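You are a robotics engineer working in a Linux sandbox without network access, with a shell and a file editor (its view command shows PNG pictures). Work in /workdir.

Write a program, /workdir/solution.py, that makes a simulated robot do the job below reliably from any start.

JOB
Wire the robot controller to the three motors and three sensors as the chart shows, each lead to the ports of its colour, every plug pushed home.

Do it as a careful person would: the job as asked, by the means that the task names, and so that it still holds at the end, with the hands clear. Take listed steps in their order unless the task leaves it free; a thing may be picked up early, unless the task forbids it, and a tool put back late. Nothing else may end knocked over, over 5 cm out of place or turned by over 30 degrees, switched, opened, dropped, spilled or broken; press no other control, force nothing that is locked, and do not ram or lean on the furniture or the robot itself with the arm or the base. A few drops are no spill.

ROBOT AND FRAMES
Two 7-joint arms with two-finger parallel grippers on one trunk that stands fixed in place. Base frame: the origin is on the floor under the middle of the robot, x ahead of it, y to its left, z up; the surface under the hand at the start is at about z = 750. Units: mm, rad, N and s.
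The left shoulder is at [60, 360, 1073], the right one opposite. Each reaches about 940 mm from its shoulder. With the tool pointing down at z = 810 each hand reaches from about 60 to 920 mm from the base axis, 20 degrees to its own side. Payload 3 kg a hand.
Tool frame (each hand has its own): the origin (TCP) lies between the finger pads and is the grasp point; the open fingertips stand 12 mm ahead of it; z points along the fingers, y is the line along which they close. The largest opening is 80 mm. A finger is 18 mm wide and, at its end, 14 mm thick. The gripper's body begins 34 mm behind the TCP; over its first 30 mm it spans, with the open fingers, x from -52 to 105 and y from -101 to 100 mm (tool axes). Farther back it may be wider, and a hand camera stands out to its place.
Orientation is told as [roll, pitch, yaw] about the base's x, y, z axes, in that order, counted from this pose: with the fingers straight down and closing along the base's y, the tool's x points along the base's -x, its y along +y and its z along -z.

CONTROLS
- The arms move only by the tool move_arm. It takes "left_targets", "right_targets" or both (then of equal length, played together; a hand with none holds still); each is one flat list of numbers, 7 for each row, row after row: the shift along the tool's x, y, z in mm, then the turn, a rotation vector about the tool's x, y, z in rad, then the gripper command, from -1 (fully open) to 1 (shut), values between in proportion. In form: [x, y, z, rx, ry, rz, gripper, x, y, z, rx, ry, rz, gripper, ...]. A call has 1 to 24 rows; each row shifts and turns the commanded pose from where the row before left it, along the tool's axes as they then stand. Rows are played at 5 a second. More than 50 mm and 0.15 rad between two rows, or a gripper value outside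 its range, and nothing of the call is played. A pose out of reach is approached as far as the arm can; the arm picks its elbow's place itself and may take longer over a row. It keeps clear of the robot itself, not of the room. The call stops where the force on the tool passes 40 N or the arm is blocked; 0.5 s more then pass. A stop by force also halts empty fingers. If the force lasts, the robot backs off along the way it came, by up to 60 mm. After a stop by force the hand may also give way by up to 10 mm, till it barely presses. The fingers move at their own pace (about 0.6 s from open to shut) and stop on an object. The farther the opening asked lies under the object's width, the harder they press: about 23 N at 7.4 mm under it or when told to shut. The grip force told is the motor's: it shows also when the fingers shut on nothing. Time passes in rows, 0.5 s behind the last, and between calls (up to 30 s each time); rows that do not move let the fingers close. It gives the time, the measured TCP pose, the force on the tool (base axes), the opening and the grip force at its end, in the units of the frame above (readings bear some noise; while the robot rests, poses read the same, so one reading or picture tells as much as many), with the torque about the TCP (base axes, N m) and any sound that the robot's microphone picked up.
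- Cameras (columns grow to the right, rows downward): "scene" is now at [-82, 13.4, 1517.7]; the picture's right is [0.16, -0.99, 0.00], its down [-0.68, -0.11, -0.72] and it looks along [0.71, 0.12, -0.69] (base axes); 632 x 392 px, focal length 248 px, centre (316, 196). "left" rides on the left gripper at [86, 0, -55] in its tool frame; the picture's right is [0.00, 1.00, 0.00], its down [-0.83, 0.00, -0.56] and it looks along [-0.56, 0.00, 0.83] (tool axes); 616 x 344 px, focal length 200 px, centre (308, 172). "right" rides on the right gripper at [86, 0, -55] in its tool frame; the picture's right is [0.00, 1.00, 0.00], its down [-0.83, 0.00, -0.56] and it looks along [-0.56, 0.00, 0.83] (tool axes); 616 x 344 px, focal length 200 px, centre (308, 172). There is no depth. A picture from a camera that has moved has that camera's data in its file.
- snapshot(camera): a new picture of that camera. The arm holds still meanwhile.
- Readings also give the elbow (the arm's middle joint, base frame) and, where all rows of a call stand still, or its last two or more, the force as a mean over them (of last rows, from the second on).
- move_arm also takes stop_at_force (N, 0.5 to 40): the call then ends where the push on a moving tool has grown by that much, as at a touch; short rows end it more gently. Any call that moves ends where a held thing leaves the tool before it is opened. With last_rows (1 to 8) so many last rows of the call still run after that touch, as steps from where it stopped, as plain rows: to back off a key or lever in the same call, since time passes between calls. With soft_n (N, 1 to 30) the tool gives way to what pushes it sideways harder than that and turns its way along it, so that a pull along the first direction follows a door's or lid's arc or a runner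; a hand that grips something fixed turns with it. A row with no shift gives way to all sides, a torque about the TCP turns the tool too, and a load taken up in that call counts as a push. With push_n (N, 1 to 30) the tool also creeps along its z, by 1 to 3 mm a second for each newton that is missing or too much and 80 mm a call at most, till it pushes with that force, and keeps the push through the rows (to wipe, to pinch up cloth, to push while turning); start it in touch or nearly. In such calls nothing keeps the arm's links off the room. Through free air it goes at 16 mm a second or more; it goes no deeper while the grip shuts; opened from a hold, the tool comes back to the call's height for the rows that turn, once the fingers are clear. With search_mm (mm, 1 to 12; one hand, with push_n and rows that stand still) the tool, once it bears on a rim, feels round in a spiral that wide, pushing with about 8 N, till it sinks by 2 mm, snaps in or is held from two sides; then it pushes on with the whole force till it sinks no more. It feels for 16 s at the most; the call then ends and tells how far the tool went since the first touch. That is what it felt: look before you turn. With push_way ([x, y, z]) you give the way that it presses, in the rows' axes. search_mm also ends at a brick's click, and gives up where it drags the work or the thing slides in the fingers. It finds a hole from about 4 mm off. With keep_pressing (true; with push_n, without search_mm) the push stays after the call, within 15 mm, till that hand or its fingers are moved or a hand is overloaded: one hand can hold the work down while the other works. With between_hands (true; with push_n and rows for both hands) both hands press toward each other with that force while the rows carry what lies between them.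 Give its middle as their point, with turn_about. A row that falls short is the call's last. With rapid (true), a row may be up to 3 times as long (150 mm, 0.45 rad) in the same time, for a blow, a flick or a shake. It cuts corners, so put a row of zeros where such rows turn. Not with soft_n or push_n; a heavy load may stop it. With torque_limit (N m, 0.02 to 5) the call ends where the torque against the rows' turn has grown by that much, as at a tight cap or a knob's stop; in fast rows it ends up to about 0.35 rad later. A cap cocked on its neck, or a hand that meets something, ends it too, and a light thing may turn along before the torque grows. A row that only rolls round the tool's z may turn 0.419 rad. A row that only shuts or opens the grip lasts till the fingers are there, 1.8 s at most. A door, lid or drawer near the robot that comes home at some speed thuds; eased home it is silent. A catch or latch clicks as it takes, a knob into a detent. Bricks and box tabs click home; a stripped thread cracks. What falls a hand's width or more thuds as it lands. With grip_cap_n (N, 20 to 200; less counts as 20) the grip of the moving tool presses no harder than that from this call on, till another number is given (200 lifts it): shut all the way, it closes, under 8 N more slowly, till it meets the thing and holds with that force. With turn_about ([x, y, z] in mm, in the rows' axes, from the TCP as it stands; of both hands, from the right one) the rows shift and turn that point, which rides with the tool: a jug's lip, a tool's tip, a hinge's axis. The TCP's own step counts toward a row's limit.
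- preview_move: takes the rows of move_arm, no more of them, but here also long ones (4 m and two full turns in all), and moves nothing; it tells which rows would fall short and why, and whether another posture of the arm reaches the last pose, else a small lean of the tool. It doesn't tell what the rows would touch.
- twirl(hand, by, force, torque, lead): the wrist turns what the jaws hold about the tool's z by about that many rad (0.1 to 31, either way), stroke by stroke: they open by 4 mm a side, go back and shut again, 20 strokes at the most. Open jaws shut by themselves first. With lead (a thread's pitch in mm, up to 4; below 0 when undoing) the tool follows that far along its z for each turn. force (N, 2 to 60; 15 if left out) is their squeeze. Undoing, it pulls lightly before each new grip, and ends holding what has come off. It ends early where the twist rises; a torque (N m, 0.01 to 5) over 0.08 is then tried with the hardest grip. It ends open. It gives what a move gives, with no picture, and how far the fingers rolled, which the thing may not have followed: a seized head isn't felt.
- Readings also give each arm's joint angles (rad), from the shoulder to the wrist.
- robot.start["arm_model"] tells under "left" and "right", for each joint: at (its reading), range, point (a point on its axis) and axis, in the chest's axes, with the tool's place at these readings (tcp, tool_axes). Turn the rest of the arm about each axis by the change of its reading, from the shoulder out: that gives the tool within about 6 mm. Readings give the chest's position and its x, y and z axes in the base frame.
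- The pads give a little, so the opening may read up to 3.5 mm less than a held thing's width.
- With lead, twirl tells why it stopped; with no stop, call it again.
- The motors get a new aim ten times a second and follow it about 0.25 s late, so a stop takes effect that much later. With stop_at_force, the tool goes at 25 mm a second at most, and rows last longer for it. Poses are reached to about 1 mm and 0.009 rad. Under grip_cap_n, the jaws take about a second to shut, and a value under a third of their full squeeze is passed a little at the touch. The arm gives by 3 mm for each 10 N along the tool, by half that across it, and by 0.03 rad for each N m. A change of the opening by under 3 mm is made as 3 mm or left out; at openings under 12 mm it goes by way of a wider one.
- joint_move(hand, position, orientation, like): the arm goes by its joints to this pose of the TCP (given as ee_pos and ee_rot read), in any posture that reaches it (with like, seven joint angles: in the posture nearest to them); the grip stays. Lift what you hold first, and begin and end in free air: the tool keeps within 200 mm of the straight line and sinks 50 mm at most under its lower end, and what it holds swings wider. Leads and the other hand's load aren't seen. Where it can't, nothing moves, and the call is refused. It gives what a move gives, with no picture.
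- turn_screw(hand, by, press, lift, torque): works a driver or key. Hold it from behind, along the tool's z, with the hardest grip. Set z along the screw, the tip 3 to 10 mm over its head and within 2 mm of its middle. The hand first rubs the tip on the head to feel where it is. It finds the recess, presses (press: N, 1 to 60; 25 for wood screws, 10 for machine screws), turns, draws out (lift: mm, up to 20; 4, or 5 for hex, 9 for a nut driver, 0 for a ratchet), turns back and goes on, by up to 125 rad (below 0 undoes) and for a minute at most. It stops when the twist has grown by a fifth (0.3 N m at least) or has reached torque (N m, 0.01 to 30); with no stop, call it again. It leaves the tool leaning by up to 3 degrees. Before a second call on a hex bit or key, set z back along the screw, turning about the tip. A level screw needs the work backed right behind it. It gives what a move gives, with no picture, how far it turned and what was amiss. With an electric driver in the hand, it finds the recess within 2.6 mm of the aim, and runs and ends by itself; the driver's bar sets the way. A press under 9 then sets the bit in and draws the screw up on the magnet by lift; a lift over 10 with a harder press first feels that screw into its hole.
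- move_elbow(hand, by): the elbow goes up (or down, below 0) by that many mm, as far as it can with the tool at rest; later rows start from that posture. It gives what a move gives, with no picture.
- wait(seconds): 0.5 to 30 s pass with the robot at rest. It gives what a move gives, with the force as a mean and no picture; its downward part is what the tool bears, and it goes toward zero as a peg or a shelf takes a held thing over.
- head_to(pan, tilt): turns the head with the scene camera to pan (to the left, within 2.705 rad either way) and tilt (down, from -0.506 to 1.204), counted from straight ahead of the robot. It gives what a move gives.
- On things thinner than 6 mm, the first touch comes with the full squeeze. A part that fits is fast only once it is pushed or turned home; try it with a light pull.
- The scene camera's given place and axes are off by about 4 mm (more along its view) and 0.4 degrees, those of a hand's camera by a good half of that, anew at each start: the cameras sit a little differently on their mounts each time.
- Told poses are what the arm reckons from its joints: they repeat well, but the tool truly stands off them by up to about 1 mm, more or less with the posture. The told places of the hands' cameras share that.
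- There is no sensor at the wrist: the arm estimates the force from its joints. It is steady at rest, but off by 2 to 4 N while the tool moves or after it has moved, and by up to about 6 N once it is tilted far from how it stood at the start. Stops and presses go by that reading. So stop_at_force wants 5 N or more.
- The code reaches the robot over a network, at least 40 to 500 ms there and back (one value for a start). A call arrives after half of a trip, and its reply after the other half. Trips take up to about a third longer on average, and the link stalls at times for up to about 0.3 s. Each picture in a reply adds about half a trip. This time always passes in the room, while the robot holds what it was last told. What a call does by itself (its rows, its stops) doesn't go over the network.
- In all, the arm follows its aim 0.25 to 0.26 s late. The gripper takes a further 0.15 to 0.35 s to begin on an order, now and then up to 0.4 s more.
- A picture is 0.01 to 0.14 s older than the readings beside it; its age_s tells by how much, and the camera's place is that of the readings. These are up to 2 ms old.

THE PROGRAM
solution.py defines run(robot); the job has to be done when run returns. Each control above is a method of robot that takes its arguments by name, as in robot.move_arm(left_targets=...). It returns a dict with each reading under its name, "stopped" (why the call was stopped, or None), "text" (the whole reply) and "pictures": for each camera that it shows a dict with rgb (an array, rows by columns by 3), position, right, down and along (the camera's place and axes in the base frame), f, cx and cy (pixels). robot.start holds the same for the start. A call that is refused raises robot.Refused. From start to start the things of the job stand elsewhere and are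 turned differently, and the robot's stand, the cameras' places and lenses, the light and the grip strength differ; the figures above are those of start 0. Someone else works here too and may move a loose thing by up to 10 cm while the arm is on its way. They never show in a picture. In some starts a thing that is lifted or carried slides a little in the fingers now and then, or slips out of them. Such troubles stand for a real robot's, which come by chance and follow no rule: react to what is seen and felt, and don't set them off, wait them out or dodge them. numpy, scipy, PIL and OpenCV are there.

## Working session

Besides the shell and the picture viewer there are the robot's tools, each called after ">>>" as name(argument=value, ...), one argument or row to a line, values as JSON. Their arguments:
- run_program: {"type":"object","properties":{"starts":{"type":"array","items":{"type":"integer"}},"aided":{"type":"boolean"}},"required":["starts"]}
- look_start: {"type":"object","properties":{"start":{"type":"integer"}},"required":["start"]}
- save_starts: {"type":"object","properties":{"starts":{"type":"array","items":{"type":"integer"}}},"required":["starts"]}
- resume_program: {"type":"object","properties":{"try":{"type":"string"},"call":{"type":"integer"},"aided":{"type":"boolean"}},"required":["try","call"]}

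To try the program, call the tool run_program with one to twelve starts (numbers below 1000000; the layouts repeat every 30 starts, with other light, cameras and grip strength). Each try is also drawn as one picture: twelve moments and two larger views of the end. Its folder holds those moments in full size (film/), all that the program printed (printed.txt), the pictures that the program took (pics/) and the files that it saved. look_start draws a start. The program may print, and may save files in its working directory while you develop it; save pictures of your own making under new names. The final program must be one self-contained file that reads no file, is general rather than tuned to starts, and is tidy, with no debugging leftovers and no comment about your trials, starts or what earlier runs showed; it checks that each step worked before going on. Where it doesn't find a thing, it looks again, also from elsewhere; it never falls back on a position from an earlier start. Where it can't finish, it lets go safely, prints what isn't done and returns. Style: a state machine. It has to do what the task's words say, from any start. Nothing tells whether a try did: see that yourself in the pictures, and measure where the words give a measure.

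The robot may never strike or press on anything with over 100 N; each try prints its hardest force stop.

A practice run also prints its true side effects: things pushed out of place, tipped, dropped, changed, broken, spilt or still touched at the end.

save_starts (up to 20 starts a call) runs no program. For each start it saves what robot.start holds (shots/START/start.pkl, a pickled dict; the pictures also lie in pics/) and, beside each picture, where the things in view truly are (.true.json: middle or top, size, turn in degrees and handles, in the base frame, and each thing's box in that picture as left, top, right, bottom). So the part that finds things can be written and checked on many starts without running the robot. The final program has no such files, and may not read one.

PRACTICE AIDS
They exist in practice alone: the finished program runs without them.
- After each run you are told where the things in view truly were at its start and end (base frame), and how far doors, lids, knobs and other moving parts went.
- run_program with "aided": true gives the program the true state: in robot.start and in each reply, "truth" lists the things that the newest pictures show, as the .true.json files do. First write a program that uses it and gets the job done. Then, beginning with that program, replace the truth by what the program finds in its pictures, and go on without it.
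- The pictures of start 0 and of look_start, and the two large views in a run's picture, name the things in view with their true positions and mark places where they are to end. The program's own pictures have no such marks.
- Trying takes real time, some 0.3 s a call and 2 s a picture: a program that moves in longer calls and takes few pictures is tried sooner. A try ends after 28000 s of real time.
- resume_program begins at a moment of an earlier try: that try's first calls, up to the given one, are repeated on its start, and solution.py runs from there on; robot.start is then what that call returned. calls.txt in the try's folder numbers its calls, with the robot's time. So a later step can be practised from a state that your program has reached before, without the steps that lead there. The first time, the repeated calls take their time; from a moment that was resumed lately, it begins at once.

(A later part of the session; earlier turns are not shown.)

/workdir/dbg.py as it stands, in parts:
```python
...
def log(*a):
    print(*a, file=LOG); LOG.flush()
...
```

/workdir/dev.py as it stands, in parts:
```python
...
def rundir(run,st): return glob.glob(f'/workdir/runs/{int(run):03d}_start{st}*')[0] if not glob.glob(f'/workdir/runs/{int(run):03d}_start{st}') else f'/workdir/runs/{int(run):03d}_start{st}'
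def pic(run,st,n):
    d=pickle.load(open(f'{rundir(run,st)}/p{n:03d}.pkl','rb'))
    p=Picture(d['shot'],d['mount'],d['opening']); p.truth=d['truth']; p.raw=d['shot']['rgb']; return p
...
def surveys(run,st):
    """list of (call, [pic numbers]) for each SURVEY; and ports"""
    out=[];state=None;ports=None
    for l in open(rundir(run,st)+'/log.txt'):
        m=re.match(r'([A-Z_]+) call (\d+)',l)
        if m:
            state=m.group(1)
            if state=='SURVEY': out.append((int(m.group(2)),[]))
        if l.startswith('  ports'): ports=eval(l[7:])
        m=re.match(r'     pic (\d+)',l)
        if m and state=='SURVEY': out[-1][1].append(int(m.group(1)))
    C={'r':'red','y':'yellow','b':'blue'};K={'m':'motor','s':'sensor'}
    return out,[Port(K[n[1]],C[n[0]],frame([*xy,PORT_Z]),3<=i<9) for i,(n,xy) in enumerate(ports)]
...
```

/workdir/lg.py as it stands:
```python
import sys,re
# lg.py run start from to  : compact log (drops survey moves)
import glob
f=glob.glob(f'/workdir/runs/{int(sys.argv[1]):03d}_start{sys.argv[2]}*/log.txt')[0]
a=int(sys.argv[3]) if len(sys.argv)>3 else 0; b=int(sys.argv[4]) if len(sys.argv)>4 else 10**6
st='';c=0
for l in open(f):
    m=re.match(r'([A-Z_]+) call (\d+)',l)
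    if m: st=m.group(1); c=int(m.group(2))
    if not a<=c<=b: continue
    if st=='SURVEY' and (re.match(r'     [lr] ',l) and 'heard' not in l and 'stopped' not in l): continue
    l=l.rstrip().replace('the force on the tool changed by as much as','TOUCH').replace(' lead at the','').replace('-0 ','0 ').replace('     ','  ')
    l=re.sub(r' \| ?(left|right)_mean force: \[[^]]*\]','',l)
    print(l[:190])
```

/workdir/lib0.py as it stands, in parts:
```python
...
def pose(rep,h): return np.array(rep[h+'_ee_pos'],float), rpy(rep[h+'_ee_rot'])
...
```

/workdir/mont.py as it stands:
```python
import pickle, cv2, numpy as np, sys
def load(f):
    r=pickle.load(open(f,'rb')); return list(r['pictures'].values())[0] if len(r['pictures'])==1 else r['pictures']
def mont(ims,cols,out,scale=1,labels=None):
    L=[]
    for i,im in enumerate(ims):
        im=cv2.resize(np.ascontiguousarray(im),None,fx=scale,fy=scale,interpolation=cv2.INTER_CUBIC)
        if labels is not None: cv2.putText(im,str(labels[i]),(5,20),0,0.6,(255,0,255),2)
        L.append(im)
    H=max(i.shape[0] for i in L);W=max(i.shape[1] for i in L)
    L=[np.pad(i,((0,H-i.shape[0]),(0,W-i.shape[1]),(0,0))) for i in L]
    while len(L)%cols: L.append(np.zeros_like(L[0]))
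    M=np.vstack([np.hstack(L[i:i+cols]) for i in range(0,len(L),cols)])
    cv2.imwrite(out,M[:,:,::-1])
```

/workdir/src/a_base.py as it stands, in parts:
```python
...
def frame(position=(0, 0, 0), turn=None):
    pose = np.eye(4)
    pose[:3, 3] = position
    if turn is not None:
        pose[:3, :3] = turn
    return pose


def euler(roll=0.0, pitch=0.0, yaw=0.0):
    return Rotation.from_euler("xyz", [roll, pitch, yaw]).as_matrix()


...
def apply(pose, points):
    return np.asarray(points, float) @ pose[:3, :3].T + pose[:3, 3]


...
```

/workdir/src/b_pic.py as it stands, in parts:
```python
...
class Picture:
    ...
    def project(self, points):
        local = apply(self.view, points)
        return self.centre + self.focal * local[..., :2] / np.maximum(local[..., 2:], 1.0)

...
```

>>> run_program(
  starts=[0,1,2,4,5,12],
  aided=true,
)

```text
start 0: the program ran to its end; ended at 1413 s after 721 calls; force stops 3, the hardest at 40 N; side effects: none; picture: runs/014_start0/film.png
truly, at the start (base frame, mm): red motor lead middle [607.0, 486.0, 753.0]; red motor plug middle [732.0, 463.0, 757.0], turned -111.0 degrees; red motor plug middle [717.0, 422.0, 757.0], turned -111.0 degrees; yellow motor lead middle [563.0, 355.0, 753.0]; yellow motor plug middle [685.0, 322.0, 757.0], turned -115.0 degrees; yellow motor plug middle [667.0, 282.0, 757.0], turned -115.0 degrees; blue motor lead middle [557.0, 213.0, 753.0]; blue motor plug middle [680.0, 180.0, 757.0], turned -115.0 degrees; blue motor plug middle [661.0, 140.0, 757.0], turned -115.0 degrees; red sensor lead middle [618.0, 26.0, 753.0]; red sensor plug middle [731.0, 85.0, 757.0], turned -73.0 degrees; red sensor plug middle [744.0, 43.0, 757.0], turned -73.0 degrees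; yellow sensor lead middle [577.0, -117.0, 756.0]; yellow sensor plug middle [688.0, -56.0, 758.0], turned -66.0 degrees; yellow sensor plug middle [701.0, -93.0, 758.0], turned -70.0 degrees; blue sensor lead middle [579.0, -112.0, 754.0]
truly, at the end (base frame, mm): red motor lead middle [675.0, 319.0, 776.0]; red motor plug middle [780.0, 446.0, 795.0], turned -90.0 degrees; red motor plug middle [780.0, 191.0, 795.0], turned -91.0 degrees; yellow motor lead middle [668.0, 264.0, 774.0]; yellow motor plug middle [780.0, 371.0, 795.0], turned -90.0 degrees; yellow motor plug middle [780.0, 157.0, 795.0], turned -90.0 degrees; blue motor lead middle [664.0, 210.0, 774.0]; blue motor plug middle [780.0, 296.0, 795.0], turned -90.0 degrees; blue motor plug middle [780.0, 123.0, 795.0], turned -91.0 degrees; red sensor lead middle [674.0, -35.0, 773.0]; red sensor plug middle [780.0, 89.0, 795.0], turned -90.0 degrees; red sensor plug middle [780.0, -159.0, 795.0], turned -90.0 degrees; yellow sensor lead middle [629.0, -6.0, 764.0]; yellow sensor plug middle [780.0, 55.0, 795.0], turned -90.0 degrees; yellow sensor plug middle [694.0, -133.0, 759.0], turned -105.0 degrees; blue sensor lead middle [626.0, -185.0, 765.0]
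Not done: the blue sensor lead at the controller is not pushed home.
Not done: the yellow sensor lead at the sensor is not pushed home.
bmD+ bmC car ins put/ bmC+ ymD+ rmD+ rmC car (pop) ins rel PULL:ymC/ PULL:ymC/ ymC+ bsD+ rsC+ ysC (slip) car put/ ysC+ PULL:ysD/ PULL:rsD/ rsD+ PULL:bsC/ PULL:bsC/ PULL:bsC/ PULL:bsC/ PULL:bsC/ PULL:bsC/ PULL:bsC/ PULL:bsC/ PULL:bsC/ PULL:bsC/ fin

start 1: the program ran to its end; ended at 1115 s after 520 calls; force stops 1, the hardest at 40 N; side effects: none; picture: runs/014_start1/film.png
truly, at the start (base frame, mm): red motor lead middle [588.0, 371.0, 753.0]; red motor plug middle [713.0, 352.0, 757.0], turned -109.0 degrees; red motor plug middle [699.0, 310.0, 757.0], turned -109.0 degrees; yellow motor lead middle [572.0, 292.0, 753.0]; yellow motor plug middle [692.0, 251.0, 757.0], turned -119.0 degrees; yellow motor plug middle [670.0, 212.0, 757.0], turned -119.0 degrees; blue motor lead middle [613.0, 193.0, 753.0]; blue motor plug middle [740.0, 171.0, 757.0], turned -117.0 degrees; blue motor plug middle [720.0, 131.0, 757.0], turned -117.0 degrees; red sensor lead middle [598.0, 46.0, 753.0]; red sensor plug middle [722.0, 77.0, 757.0], turned -85.0 degrees; red sensor plug middle [725.0, 34.0, 757.0], turned -85.0 degrees; yellow sensor lead middle [595.0, -94.0, 753.0]; yellow sensor plug middle [709.0, -36.0, 757.0], turned -73.0 degrees; yellow sensor plug middle [722.0, -78.0, 757.0], turned -73.0 degrees; blue sensor lead middle [613.0, -247.0, 753.0]
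truly, at the end (base frame, mm): red motor lead middle [675.0, 268.0, 777.0]; red motor plug middle [780.0, 396.0, 795.0], turned -90.0 degrees; red motor plug middle [780.0, 141.0, 795.0], turned -90.0 degrees; yellow motor lead middle [669.0, 214.0, 774.0]; yellow motor plug middle [780.0, 321.0, 795.0], turned -90.0 degrees; yellow motor plug middle [780.0, 107.0, 795.0], turned -90.0 degrees; blue motor lead middle [664.0, 153.0, 772.0]; blue motor plug middle [780.0, 245.0, 795.0], turned -90.0 degrees; blue motor plug middle [780.0, 73.0, 795.0], turned -90.0 degrees; red sensor lead middle [673.0, -84.0, 777.0]; red sensor plug middle [780.0, 39.0, 795.0], turned -90.0 degrees; yellow sensor lead middle [661.0, -68.0, 772.0]; yellow sensor plug middle [780.0, 5.0, 795.0], turned -90.0 degrees; yellow sensor plug middle [780.0, -134.0, 795.0], turned -90.0 degrees; blue sensor lead middle [674.0, -156.0, 778.0]; blue sensor plug middle [780.0, -29.0, 795.0], turned -90.0 degrees
rmD+ ymD+ bmD+ bmC+ PULL:ymC/ ymC+ PULL:rmC/ rmC+ ysD+ bsD+ rsD+ PULL:rsC/ rsC+ PULL:ysC/ ysC+ PULL:bsC/ PULL:bsC/ bsC+ fin

start 2: the program ran to its end; ended at 1017 s after 632 calls; force stops 0; side effects: none; picture: runs/014_start2/film.png
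truly, at the start (base frame, mm): red motor lead middle [525.0, 314.0, 754.0]; red motor plug middle [654.0, 339.0, 757.0], turned -92.0 degrees; red motor plug middle [646.0, 292.0, 758.0], turned -86.0 degrees; yellow motor lead middle [558.0, 252.0, 754.0]; yellow motor plug middle [682.0, 234.0, 757.0], turned -108.0 degrees; yellow motor plug middle [671.0, 191.0, 757.0], turned -110.0 degrees; blue motor lead middle [571.0, 5.0, 757.0]; blue motor plug middle [670.0, 87.0, 757.0], turned -57.0 degrees; blue motor plug middle [686.0, 51.0, 759.0], turned -57.0 degrees; red sensor lead middle [529.0, -55.0, 755.0]; red sensor plug middle [643.0, 8.0, 758.0], turned -70.0 degrees; red sensor plug middle [657.0, -48.0, 758.0], turned -76.0 degrees; yellow sensor lead middle [621.0, -37.0, 754.0]; yellow sensor plug middle [748.0, -46.0, 757.0], turned -106.0 degrees; yellow sensor plug middle [737.0, -88.0, 757.0], turned -105.0 degrees; blue sensor lead middle [564.0, -279.0, 753.0]
truly, at the end (base frame, mm): red motor lead middle [673.0, 265.0, 783.0]; red motor plug middle [780.0, 396.0, 795.0], turned -90.0 degrees; red motor plug middle [780.0, 141.0, 795.0], turned -90.0 degrees; yellow motor lead middle [675.0, 229.0, 768.0]; yellow motor plug middle [780.0, 321.0, 795.0], turned -90.0 degrees; yellow motor plug middle [780.0, 107.0, 795.0], turned -91.0 degrees; blue motor lead middle [673.0, 357.0, 770.0]; blue motor plug middle [776.0, 252.0, 798.0], turned -107.0 degrees; blue motor plug middle [604.0, 260.0, 763.0], turned 177.0 degrees; red sensor lead middle [656.0, 309.0, 763.0]; red sensor plug middle [547.0, 253.0, 758.0], turned 119.0 degrees; red sensor plug middle [644.0, 182.0, 760.0], turned -173.0 degrees; yellow sensor lead middle [630.0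, 244.0, 760.0]; yellow sensor plug middle [630.0, 118.0, 759.0], turned 179.0 degrees; yellow sensor plug middle [613.0, 126.0, 757.0], turned 162.0 degrees; blue sensor lead middle [564.0, -279.0, 753.0]
Not done: the blue motor lead at the motor is not pushed home.
Not done: the blue motor lead at the controller is not pushed home.
Not done: the red sensor lead at the controller is not pushed home.
Not done: the yellow sensor lead at the controller is not pushed home.
Not done: the blue sensor lead at the controller is not pushed home.
Not done: the yellow sensor lead at the sensor is not pushed home.
Not done: the red sensor lead at the sensor is not pushed home.
Not done: the blue sensor lead at the sensor is not pushed home.
ymC+ rmD+ bmD+ PULL:rmC/ PULL:rmC/ PULL:rmC/ PULL:rmC/ PULL:rmC/ ymD+ PULL:bmC/ PULL:rmC/ rmC+ bmC/ bmC/ bmC/ bmC/ bmC/ PULL:bmC/ PULL:bmC/ PULL:bmC/ bmC/ bmC/ bmC/ bmC/ bmC/ PULL:bmC/ fin

start 4: the program ran to its end; ended at 1317 s after 691 calls; force stops 1, the hardest at 40 N; side effects: none; picture: runs/014_start4/film.png
truly, at the start (base frame, mm): red motor lead middle [612.0, 271.0, 753.0]; red motor plug middle [733.0, 310.0, 757.0], turned -82.0 degrees; red motor plug middle [739.0, 267.0, 757.0], turned -82.0 degrees; yellow motor lead middle [552.0, 170.0, 753.0]; yellow motor plug middle [676.0, 195.0, 757.0], turned -89.0 degrees; yellow motor plug middle [677.0, 151.0, 757.0], turned -89.0 degrees; blue motor lead middle [557.0, 3.0, 753.0]; blue motor plug middle [676.0, 43.0, 757.0], turned -82.0 degrees; blue motor plug middle [684.0, 0.0, 757.0], turned -83.0 degrees; red sensor lead middle [539.0, -52.0, 755.0]; red sensor plug middle [665.0, -77.0, 757.0], turned -109.0 degrees; red sensor plug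 middle [653.0, -93.0, 757.0], turned -95.0 degrees; yellow sensor lead middle [479.0, -105.0, 753.0]; yellow sensor plug middle [607.0, -110.0, 757.0], turned -102.0 degrees; yellow sensor plug middle [597.0, -153.0, 757.0], turned -102.0 degrees; blue sensor lead middle [538.0, -354.0, 753.0]
truly, at the end (base frame, mm): red motor lead middle [674.0, 222.0, 776.0]; red motor plug middle [780.0, 346.0, 795.0], turned -90.0 degrees; red motor plug middle [779.0, 92.0, 795.0], turned -94.0 degrees; yellow motor lead middle [668.0, 163.0, 773.0]; yellow motor plug middle [780.0, 270.0, 795.0], turned -90.0 degrees; yellow motor plug middle [780.0, 57.0, 795.0], turned -92.0 degrees; blue motor lead middle [663.0, 110.0, 774.0]; blue motor plug middle [780.0, 195.0, 795.0], turned -90.0 degrees; blue motor plug middle [780.0, 23.0, 794.0], turned -90.0 degrees; red sensor lead middle [671.0, -132.0, 776.0]; red sensor plug middle [780.0, -12.0, 795.0], turned -87.0 degrees; yellow sensor lead middle [630.0, -188.0, 764.0]; yellow sensor plug middle [668.0, -64.0, 758.0], turned -56.0 degrees; yellow sensor plug middle [780.0, -184.0, 795.0], turned -90.0 degrees; blue sensor lead middle [674.0, -212.0, 776.0]; blue sensor plug middle [780.0, -80.0, 795.0], turned -89.0 degrees
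Not done: the yellow sensor lead at the controller is not pushed home.
rmD+ ymC+ rmC+ ymD+ bmD+ PULL:bmC/ PULL:bmC/ bmC+ bsC+ bsD car ins put/ PULL:bsD/ bsD+ ysD+ PULL:rsD/ rsD+ rsC+ PULL:ysC/ PULL:ysC/ PULL:ysC/ PULL:ysC/ PULL:ysC/ PULL:ysC/ PULL:ysC/ PULL:ysC/ PULL:ysC/ PULL:ysC/ fin

start 5: the program ran to its end; ended at 1356 s after 750 calls; force stops 5, the hardest at 46 N; side effects: none; picture: runs/014_start5/film.png
truly, at the start (base frame, mm): red motor lead middle [609.0, 519.0, 753.0]; red motor plug middle [729.0, 479.0, 757.0], turned -119.0 degrees; red motor plug middle [708.0, 440.0, 757.0], turned -119.0 degrees; yellow motor lead middle [543.0, 282.0, 753.0]; yellow motor plug middle [669.0, 298.0, 757.0], turned -93.0 degrees; yellow motor plug middle [667.0, 254.0, 757.0], turned -93.0 degrees; blue motor lead middle [536.0, 135.0, 753.0]; blue motor plug middle [656.0, 175.0, 757.0], turned -82.0 degrees; blue motor plug middle [663.0, 132.0, 757.0], turned -82.0 degrees; red sensor lead middle [591.0, 60.0, 753.0]; red sensor plug middle [720.0, 65.0, 757.0], turned -96.0 degrees; red sensor plug middle [711.0, 22.0, 757.0], turned -92.0 degrees; yellow sensor lead middle [511.0, -2.0, 754.0]; yellow sensor plug middle [618.0, 63.0, 758.0], turned -74.0 degrees; yellow sensor plug middle [645.0, -5.0, 757.0], turned -84.0 degrees; blue sensor lead middle [545.0, -115.0, 753.0]
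truly, at the end (base frame, mm): red motor lead middle [675.0, 319.0, 776.0]; red motor plug middle [780.0, 446.0, 795.0], turned -90.0 degrees; red motor plug middle [780.0, 191.0, 795.0], turned -90.0 degrees; yellow motor lead middle [668.0, 261.0, 776.0]; yellow motor plug middle [780.0, 371.0, 795.0], turned -89.0 degrees; yellow motor plug middle [780.0, 158.0, 795.0], turned -92.0 degrees; blue motor lead middle [663.0, 211.0, 774.0]; blue motor plug middle [780.0, 296.0, 795.0], turned -89.0 degrees; blue motor plug middle [780.0, 123.0, 795.0], turned -90.0 degrees; red sensor lead middle [639.0, -44.0, 769.0]; red sensor plug middle [683.0, 114.0, 757.0], turned -38.0 degrees; red sensor plug middle [778.0, -158.0, 795.0], turned -93.0 degrees; yellow sensor lead middle [658.0, -15.0, 772.0]; yellow sensor plug middle [780.0, 55.0, 795.0], turned -90.0 degrees; yellow sensor plug middle [775.0, -83.0, 793.0], turned -90.0 degrees; blue sensor lead middle [677.0, -79.0, 771.0]
Not done: the red sensor lead at the controller is not pushed home.
Not done: the blue sensor lead at the controller is not pushed home.
Not done: the yellow sensor lead at the sensor is not pushed home.
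ymD+ ymC+ rmC+ bmC+ PULL:bmD/ bmD+ PULL:rmD/ rmD+ ysD+ rsD+ PULL:bsD/ PULL:rsC/ PULL:rsC/ ysC+ bsD+ bsC+ PULL:rsC/ PULL:rsC/ (pop) PULL:bsC/ PULL:bsC/ PULL:bsC/ PULL:bsC/ PULL:bsC/ (pop) ysC+ PULL:rsC/ PULL:rsC/ fin

start 12: the program ran to its end; ended at 1162 s after 675 calls; force stops 1, the hardest at 40 N; side effects: none; picture: runs/014_start12/film.png
truly, at the start (base frame, mm): red motor lead middle [579.0, 378.0, 753.0]; red motor plug middle [696.0, 330.0, 757.0], turned -123.0 degrees; red motor plug middle [673.0, 293.0, 757.0], turned -123.0 degrees; yellow motor lead middle [513.0, 55.0, 757.0]; yellow motor plug middle [597.0, 150.0, 758.0], turned 145.0 degrees; yellow motor plug middle [615.0, 116.0, 758.0], turned 110.0 degrees; blue motor lead middle [572.0, 64.0, 753.0]; blue motor plug middle [697.0, 43.0, 757.0], turned -109.0 degrees; blue motor plug middle [682.0, 2.0, 757.0], turned -109.0 degrees; red sensor lead middle [529.0, -157.0, 753.0]; red sensor plug middle [643.0, -100.0, 757.0], turned -73.0 degrees; red sensor plug middle [655.0, -142.0, 757.0], turned -73.0 degrees; yellow sensor lead middle [503.0, -280.0, 753.0]; yellow sensor plug middle [610.0, -211.0, 757.0], turned -67.0 degrees; yellow sensor plug middle [627.0, -252.0, 757.0], turned -67.0 degrees; blue sensor lead middle [535.0, -358.0, 753.0]
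truly, at the end (base frame, mm): red motor lead middle [624.0, 169.0, 779.0]; red motor plug middle [730.0, 295.0, 795.0], turned -89.0 degrees; red motor plug middle [730.0, 41.0, 795.0], turned -90.0 degrees; yellow motor lead middle [632.0, 257.0, 778.0]; yellow motor plug middle [730.0, 221.0, 795.0], turned -91.0 degrees; yellow motor plug middle [602.0, 320.0, 767.0], turned -124.0 degrees; blue motor lead middle [613.0, 61.0, 773.0]; blue motor plug middle [730.0, 146.0, 795.0], turned -90.0 degrees; blue motor plug middle [730.0, -27.0, 795.0], turned -91.0 degrees; red sensor lead middle [593.0, -72.0, 763.0]; red sensor plug middle [730.0, -61.0, 795.0], turned -90.0 degrees; red sensor plug middle [692.0, -147.0, 757.0], turned -107.0 degrees; yellow sensor lead middle [587.0, -134.0, 763.0]; yellow sensor plug middle [730.0, -95.0, 795.0], turned -90.0 degrees; yellow sensor plug middle [664.0, -255.0, 757.0], turned -126.0 degrees; blue sensor lead middle [535.0, -358.0, 753.0]
Not done: the yellow motor lead at the controller is not pushed home.
Not done: the blue sensor lead at the controller is not pushed home.
Not done: the yellow sensor lead at the sensor is not pushed home.
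Not done: the red sensor lead at the sensor is not pushed home.
Not done: the blue sensor lead at the sensor is not pushed home.
bmC+ rmD+ PULL:bmD/ bmD+ PULL:rmC/ rmC+ PULL:ymD/ PULL:ymD/ PULL:ymC/ PULL:ymC/ PULL:ymC/ PULL:ymC/ PULL:ymC/ ymD car ins put/ PULL:ymD/ PULL:ymD/ PULL:ymC/ ymD+ PULL:ymC/ PULL:ymC/ PULL:ymC/ PULL:ymC/ PULL:ymC/ ymC/ rsC+ ysC+ fin
```

```bash
cd /workdir && cat > sq.py <<'EOF'
import sys
from dev import *
# sq.py RUN START first last [-c cols] [-z zoom]: rectified view of each round with its plan
a=sys.argv[1:]; cols=3; Z=1.0; out='v/a.png'
if '-c' in a: i=a.index('-c'); cols=int(a[i+1]); del a[i:i+2]
if '-z' in a: i=a.index('-z'); Z=float(a[i+1]); del a[i:i+2]
if '-o' in a: i=a.index('-o'); out=a[i+1]; del a[i:i+2]
def rounds(run,st):
    R=[];pics=None
    for l in open(rundir(run,st)+'/log.txt'):
        m=re.search(r'pics (\[.*\])',l)
        if m: pics=eval(m.group(1))
        m=re.match(r'(GRASP|PULL|PRESS|TURN\w*) call (\d+) t \S+ (\w+) (\S+) (\w) \(([-\d.]+),([-\d.]+),([-\d.]+)\|r(\S+) p(\S+) y(\S+)\) open (\S+) ?(?:shift \[(.*)\])?',l)
        if m:
            g=m.groups(); R.append(dict(kind=g[0],call=int(g[1]),name=g[2],cost=g[3],pos=np.array(g[5:8],float),yaw=np.radians(float(g[10])),open=float(g[11]),shift=None if g[12] is None else np.r_[np.array(g[12].split(),float),0],pics=pics))
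        if l.startswith('FINISH') and R: R.append(dict(R[-1],kind='END',pics=pics,shift=None))
    return R
if __name__=='__main__':
    ims=[];lab=[]
    for spec in a:
        run,st,ks=spec.split(':'); R=rounds(run,st); _,ports=surveys(run,st); face=ports[0].pose[0,3]
        K=[]
        for k in ks.split(','):
            K+=list(range(int(k.split('-')[0]),int(k.split('-')[1])+1)) if '-' in k else [int(k)]
        for k in K:
            if k>=len(R): break
            r=R[k]; P=[pic(run,st,n) for n in r['pics']]
            p=min(P,key=lambda p:abs(p.place[1]-r['pos'][1])+0.8*(p.place[0]-face))
            yc=p.place[1]; xs=np.arange(face+45,face-345,-1/Z); ys=np.arange(yc+250,yc-250,-1/Z)
            G=np.stack(np.meshgrid(xs,ys,[755.0],indexing='ij'),-1)[:,:,0]
            uv=p.project(G).astype(np.float32)
            im=cv2.remap(np.ascontiguousarray(p.raw),uv,None,cv2.INTER_CUBIC)
            px=lambda X:tuple(np.round([(ys[0]-X[1])*Z,(xs[0]-X[0])*Z]).astype(int).tolist())
            if r['kind']!='END':
                T=frame(r['pos'],euler(yaw=r['yaw']))
                for s in(-1,1):
                    q=apply(T,[[-8,s*r['open']/2,0],[10,s*r['open']/2,0],[10,s*(r['open']/2+14),0],[-8,s*(r['open']/2+14),0]])
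                    cv2.polylines(im,[np.array([px(x) for x in q])],True,(255,255,255),1)
                if r['shift'] is not None: cv2.arrowedLine(im,px(r['pos']),px(r['pos']+r['shift']),(255,0,255),1,tipLength=0.1)
            ims.append(im); lab.append(f"{st}:{k} {r['kind'][:2]} {r['name']} {r['cost']} c{r['call']}")
    mont(ims,cols,out,1,lab)
EOF
python sq.py 14:4:16-19 14:0:15-18 14:2:2-5; python lg.py 14 4 460 500
```

```text
CHOOSE call 473 t 927.1
   option cover 0.0: ysC 5.33 r (650.1,-134.1,762.8|r0 p-4 y13) open 14 shift [-144.9  -38.8]
PULL call 473 t 927.1 ysC 5.33 r (650.1,-134.1,762.8|r0 p-4 y13) open 14 shift [-144.9  -38.8]
  r 9r  -> (649.0,-133.3,816.7|r0 p-4 y14) F [-0.1  0.8 -1.9] w 14.3 t 936.2
  r 7r 8 -> (650.4,-134.4,784.7|r0 p-4 y13) F [-0.5  0.2 -1.9] w 14.3 t 938.4
  r 11r 8 -> (650.2,-134.3,766.1|r0 p-4 y13) F [0.1 1.4 0. ] w 14.3 t 941.6  stopped in row 11 (right hand): TOUCH
  r 2r  -> (650.4,-134.7,766.8|r0 p-4 y13) F [ 0.4 -0.4 -0.3] w 0.0 t 943.3
LET_GO call 477 t 943.3
  r 2r  -> (649.3,-133.4,766.9|r0 p-4 y13) F [1.9 2.2 0. ] w 13.8 t 944.9
  r 4r  -> (649.8,-134.8,820.5|r0 p-4 y13) F [ 0.5 -0.7 -3.6] w 14.0 t 946.5
SURVEY call 479 t 946.5
  pic 172
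  pic 173
  pic 174
  pic 175
  pic 176
  pic 177
  pic 178
   filled 111111101111 short [-0.3, 0.3, 0.1, 0.2, -0.4, 0.0, -1.1, -1.2, -1.2, -0.5, -0.8] pics [172, 173, 174, 175, 176, 177, 178]
   plug ys (730.7,-96.5,756.7|r-1 p0 y28) 0.50
CHOOSE call 493 t 961.6
   option cover 0.0: ysC 5.27 r (596.5,-176.8,762.8|r0 p-4 y28) open 20 shift [-21.2 -21.2]
PULL call 493 t 961.6 ysC 5.27 r (596.5,-176.8,762.8|r0 p-4 y28) open 20 shift [-21.2 -21.2]
  r 9r  -> (597.3,-176.2,816.4|r0 p-4 y28) F [-1.3  1.6 -1. ] w 19.6 t 970.3
  r 7r 8 -> (596.0,-177.2,784.5|r0 p-4 y28) F [-0.3  0.8 -1.8] w 19.6 t 972.5
  r 11r 8 -> (596.3,-177.4,762.8|r0 p-4 y28) F [ 0.6  1.1 -1.9] w 19.6 t 975.5
  r 2r  -> (596.4,-177.3,762.8|r0 p-4 y28) F [ 0.6  1.2 -1.9] w 3.2 t 976.9
  r 11r 10 -> (575.2,-198.2,785.0|r0 p-4 y28) F [-0.1  1.3 -2.1] w 3.2 t 979.9
  r 7r 8 -> (575.2,-197.7,766.3|r0 p-4 y28) F [ 0.   0.2 -2.2] w 3.2 t 982.1
LET_GO call 499 t 982.1
  r 2r  -> (575.2,-197.7,766.3|r0 p-4 y28) F [-0.1  0.1 -2.2] w 20.2 t 983.7
  r 4r  -> (575.0,-198.2,821.3|r0 p-4 y28) F [ 0.4  0.6 -4.2] w 20.2 t 985.3
```

View /workdir/v/a.png

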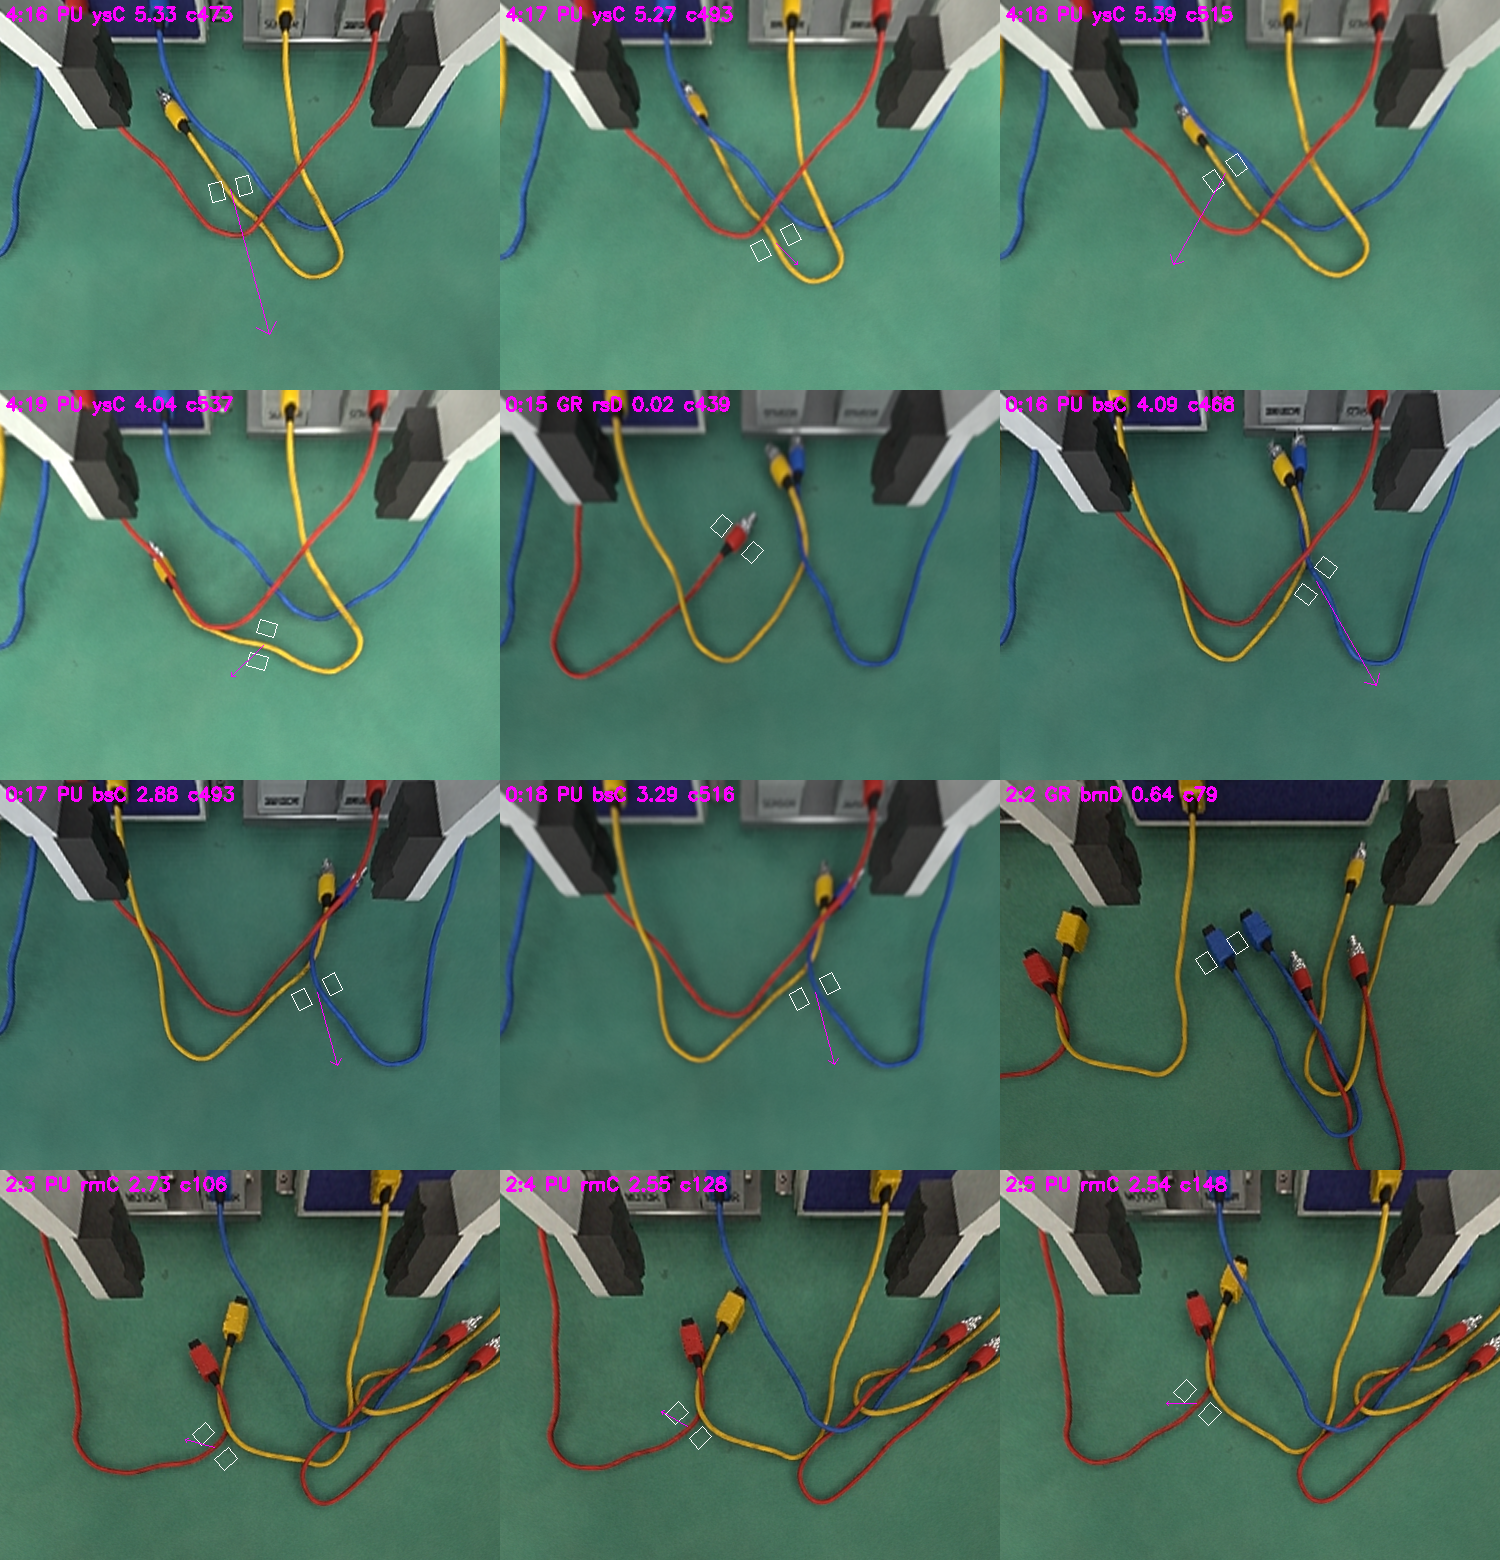

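```bash
cd /workdir && python lg.py 14 0 468 540 | grep -v "pic \|SURVEY\|CHOOSE\|LET_GO\|filled" | cut -c1-130; python lg.py 14 2 106 150 | grep -v "pic \|SURVEY\|CHOOSE\|LET_GO\|filled\|plug .s" | cut -c1-170; python sq.py 14:2:0-1,6-12,17,18,26
```

```text
   option cover 0.9: ysD 4.46 r (722.8,-101.5,762.8|r0 p-4 y2) open 20 shift [-77.9  45. ]
   option cover 0.0: bsC 4.09 r (647.3,-120.5,762.8|r0 p-4 y53) open 20 shift [-103.9  -60. ]
PULL call 468 t 903.9 bsC 4.09 r (647.3,-120.5,762.8|r0 p-4 y53) open 20 shift [-103.9  -60. ]
  l 10r  -> (450.7,479.3,1029.7|r0 p0 y-0) F [ 2.5 -0.9  0.4] w 80.0 t 912.9
  r 13r  -> (646.7,-120.7,819.2|r0 p-4 y53) F [-0.3 -0.9  1.2] w 19.6 t 917.6
  r 7r 8 -> (647.2,-120.5,784.7|r0 p-4 y52) F [-1.2 -0.6  0.4] w 19.6 t 919.8
  r 11r 8 -> (647.8,-120.4,763.4|r0 p-4 y53) F [-0.8 -1.4  1.9] w 19.6 t 922.7
  r 2r  -> (647.7,-120.5,763.4|r0 p-4 y53) F [-0.1 -0.5  2. ] w 3.4 t 924.0  stopped in row 1 (right hand): the force on the tool 
  r 27r 10 -> (545.2,-180.0,785.2|r0 p-4 y53) F [-0.4  0.1  0.6] w 3.4 t 931.0
  r 7r 8 -> (545.6,-180.4,766.3|r0 p-4 y53) F [-0.8 -1.2  2.2] w 3.4 t 933.1
  r 2r  -> (545.6,-180.5,766.3|r0 p-4 y53) F [-0.9 -1.2  2.2] w 20.5 t 934.6
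  r 4r  -> (544.7,-180.5,820.9|r0 p-4 y53) F [ 0.3 -0.4 -0.3] w 20.5 t 936.1
   plug ys (727.0,-129.6,760.0|r0 p8 y-1) 0.49
   plug bs (724.0,-150.4,758.2|r-2 p2 y-38) 0.48
   option cover 0.0: ysD 7.64 r (725.0,-129.5,768.2|r0 p-18 y-1) open 20.0 ; ysD 5.93 l (628.5,-85.2,762.8|r0 p-4 y-49) open 14 sh
   option cover 0.0: bsC 14.28 r (722.4,-149.2,765.4|r0 p-18 y-38) open 20.0 ; bsC 2.88 l (626.1,-122.4,762.8|r0 p-4 y27) open 20 
PULL call 493 t 955.4 bsC 2.88 l (626.1,-122.4,762.8|r0 p-4 y27) open 20 shift [-72.4 -19.4]
  l 11r  -> (638.3,-41.4,886.8|r0 p-4 y21) F [ 1.  -1.1  1.1] w 19.6 t 964.0   left hand out of reach, approached as far as the ar
  l 27r 8 -> (637.7,-43.1,879.1|r-1 p-4 y22) F [ 0.7 -1.4  1.7] w 19.6 t 966.3   left hand out of reach, approached as far as the 
  l 71r 8 -> (639.2,-42.9,872.8|r-1 p-4 y23) F [1.9 0.1 2.3] w 19.6 t 970.1   left hand out of reach, approached as far as the arm
  l 2r  -> (639.1,-42.9,872.9|r-1 p-4 y23) F [1.8 0.1 2.3] w 19.6 t 971.2
  l 4r  -> (639.9,-42.0,927.2|r-1 p-4 y23) F [ 0.6 -0.6  0.6] w 19.6 t 972.9
   plug ys (725.8,-128.3,759.6|r-1 p7 y-2) 0.41
   plug bs (724.7,-149.5,757.2|r0 p2 y-37) 0.54
   option cover 0.0: ysD 8.16 r (723.8,-128.2,765.4|r0 p-18 y-2) open 20.0 ; ysD 6.63 l (585.3,-40.6,762.8|r0 p-4 y-21) open 20 sh
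   option cover 0.0: bsC 14.75 r (723.1,-148.2,765.4|r0 p-18 y-37) open 20.0 ; bsC 3.29 l (626.6,-121.0,762.8|r0 p-4 y27) open 20 
PULL call 516 t 991.1 bsC 3.29 l (626.6,-121.0,762.8|r0 p-4 y27) open 20 shift [-72.4 -19.4]
  r 8r  -> (449.5,-478.9,1029.6|r0 p-1 y-0) F [ 0.3 -1.  -1.1] w 80.0 t 997.5
  l 18r  -> (631.3,-118.4,814.2|r0 p-4 y27) F [2.3 0.1 1.2] w 20.5 t 1003.8
  l 6r 8 -> (625.7,-120.7,785.0|r0 p-4 y26) F [ 1.6 -2.5  2.5] w 20.5 t 1005.7
  l 12r 8 -> (626.7,-121.9,762.9|r0 p-4 y26) F [ 0.9 -0.1  0.2] w 20.5 t 1008.9
  l 2r  -> (626.7,-121.7,762.9|r0 p-4 y26) F [1.4 0.  0.1] w 3.8 t 1010.4
  l 19r 10 -> (554.7,-142.0,785.4|r0 p-4 y26) F [ 2.2 -0.6  0.4] w 3.8 t 1015.0
  l 7r 8 -> (554.6,-142.2,765.5|r0 p-4 y26) F [ 2.3 -1.6 -0.3] w 3.8 t 1017.1
  l 2r  -> (554.6,-142.1,765.5|r0 p-4 y26) F [ 2.3 -1.6 -0.3] w 19.8 t 1018.6
  l 4r  -> (554.2,-142.1,819.9|r0 p-4 y26) F [ 1.   0.  -0.7] w 19.8 t 1020.1
   plug ys (694.4,-136.1,759.9|r0 p8 y-13) 0.49
   plug bs (688.4,-156.0,758.0|r-1 p2 y-48) 0.65
   option cover 0.8: rmC 4.47 l (643.3,261.9,765.4|r0 p-18 y29) open 23.0 ; rmC 2.73 l (563.7,255.9,762.8|r0 p-4 y-48) open 20 shift [ 7.8 29. ]
   option cover 1.0: ymD 8.58 l (677.9,235.9,765.4|r0 p-18 y-16) open 23.0 ; ymD 4.92 l (566.2,229.8,762.8|r0 p-4 y48) open 20 shift [ -0. -60.]
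   option cover 0.0: bmC 3.12 l (703.2,30.1,763.5|r0 p-14 y-22) open 14 shift [-42.4  42.4]
PULL call 106 t 173.0 rmC 2.73 l (563.7,255.9,762.8|r0 p-4 y-48) open 20 shift [ 7.8 29. ]
  l 10r  -> (565.1,256.6,817.7|r0 p-4 y-48) F [-0.6  0.   1.1] w 19.5 t 180.8
  l 7r 8 -> (564.4,255.9,784.2|r0 p-4 y-48) F [-0.5 -1.   0.7] w 19.5 t 182.9
  l 11r 8 -> (563.4,256.4,762.8|r0 p-4 y-48) F [-2.   2.7  4.8] w 19.5 t 185.7
  l 2r  -> (563.3,256.3,762.9|r0 p-4 y-48) F [0.4 1.1 0.5] w 3.6 t 187.2
  l 11r 10 -> (570.9,285.6,785.5|r0 p-4 y-48) F [-0.6 -1.2 -1. ] w 3.6 t 190.0
  l 7r 8 -> (570.9,285.4,765.9|r0 p-4 y-48) F [-0.6 -0.6  1.2] w 3.6 t 192.0
  l 2r  -> (570.9,285.4,766.0|r0 p-4 y-48) F [-0.7 -0.7  1.2] w 19.5 t 193.2
  l 4r  -> (571.1,285.2,820.9|r0 p-4 y-48) F [-0.3 -0.3 -0.6] w 19.5 t 194.7
   plug rm (663.9,274.4,758.7|r-1 p3 y14) 0.73
   plug ym (695.3,239.0,757.8|r2 p2 y-27) 0.63
   plug bm (749.3,15.9,758.7|r2 p4 y-16) 0.52
   option cover 0.4: rmC 4.50 l (662.0,274.0,765.4|r0 p-18 y14) open 23.0 ; rmC 2.55 l (584.6,280.7,762.8|r0 p-4 y-46) open 20 shift [15. 26.]
   option cover 1.0: ymD 8.61 l (688.2,242.7,765.4|r0 p-18 y-27) open 23.0 ; ymD 5.23 l (580.7,255.0,762.8|r0 p-4 y50) open 20 shift [ -0. -60.]
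   option cover 0.0: bmC 2.92 l (703.2,30.5,762.8|r0 p-4 y0) open 20 shift [-53.  53.]
PULL call 128 t 207.0 rmC 2.55 l (584.6,280.7,762.8|r0 p-4 y-46) open 20 shift [15. 26.]
  l 11r  -> (585.4,280.3,817.5|r0 p-4 y-46) F [-0.7  0.3  0. ] w 19.9 t 214.7
  l 7r 8 -> (584.8,282.0,783.7|r0 p-4 y-46) F [-0.4 -0.1  1.1] w 19.9 t 216.7
  l 11r 8 -> (584.1,280.4,766.9|r0 p-4 y-46) F [-0.9 -0.4  2.3] w 19.9 t 219.9  stopped in row 11 (left hand): TOUCH
  l 2r  -> (584.6,280.9,766.9|r0 p-4 y-46) F [0.7 0.6 2.1] w 0.0 t 221.1
  l 2r  -> (583.2,279.6,767.0|r0 p-4 y-46) F [-1.7 -1.6  3.4] w 19.5 t 222.5
  l 4r  -> (583.4,280.8,821.2|r0 p-4 y-46) F [ 0.3 -0.9 -1.2] w 19.9 t 224.0
   plug rm (691.6,267.8,757.3|r-3 p3 y19) 0.67
   plug ym (725.8,235.5,757.0|r-1 p1 y-22) 0.47
   plug bm (747.2,16.0,760.3|r86 p6 y-17) 0.61
   option cover 0.0: rmC 4.54 l (689.7,267.1,765.4|r0 p-18 y19) open 23.0 ; rmC 2.54 l (607.5,272.7,762.8|r0 p-4 y-43) open 20 shift [ 0. 30.]
   option cover 1.0: ymD 8.76 l (724.0,236.3,765.4|r0 p-18 y-22) open 23.0 ; ymD 5.22 l (602.4,244.3,762.8|r0 p-4 y44) open 20 shift [-30. -52.]
   option cover 0.0: bmC 3.02 l (701.3,31.2,762.8|r0 p-4 y-1) open 20 shift [-53.  53.]
PULL call 148 t 236.3 rmC 2.54 l (607.5,272.7,762.8|r0 p-4 y-43) open 20 shift [ 0. 30.]
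  l 10r  -> (608.0,273.1,815.9|r0 p-4 y-43) F [-0.6  0.3  0.1] w 19.5 t 243.9
  l 7r 8 -> (607.4,272.5,784.5|r0 p-4 y-43) F [-0.2 -0.3  2.1] w 19.5 t 245.9
  l 11r 8 -> (607.7,271.5,763.5|r0 p-4 y-43) F [-0.3 -0.3  2.1] w 19.5 t 248.8
  l 2r  -> (607.7,271.6,763.5|r0 p-4 y-43) F [-0.2 -0.1  2.1] w 3.6 t 250.2
  l 11r 10 -> (607.9,301.7,785.4|r0 p-4 y-43) F [ 0.2 -1.6 -0.2] w 3.6 t 253.0
  l 7r 8 -> (608.0,301.8,766.5|r0 p-4 y-43) F [-0.1 -0.2  0.8] w 3.6 t 255.1
```

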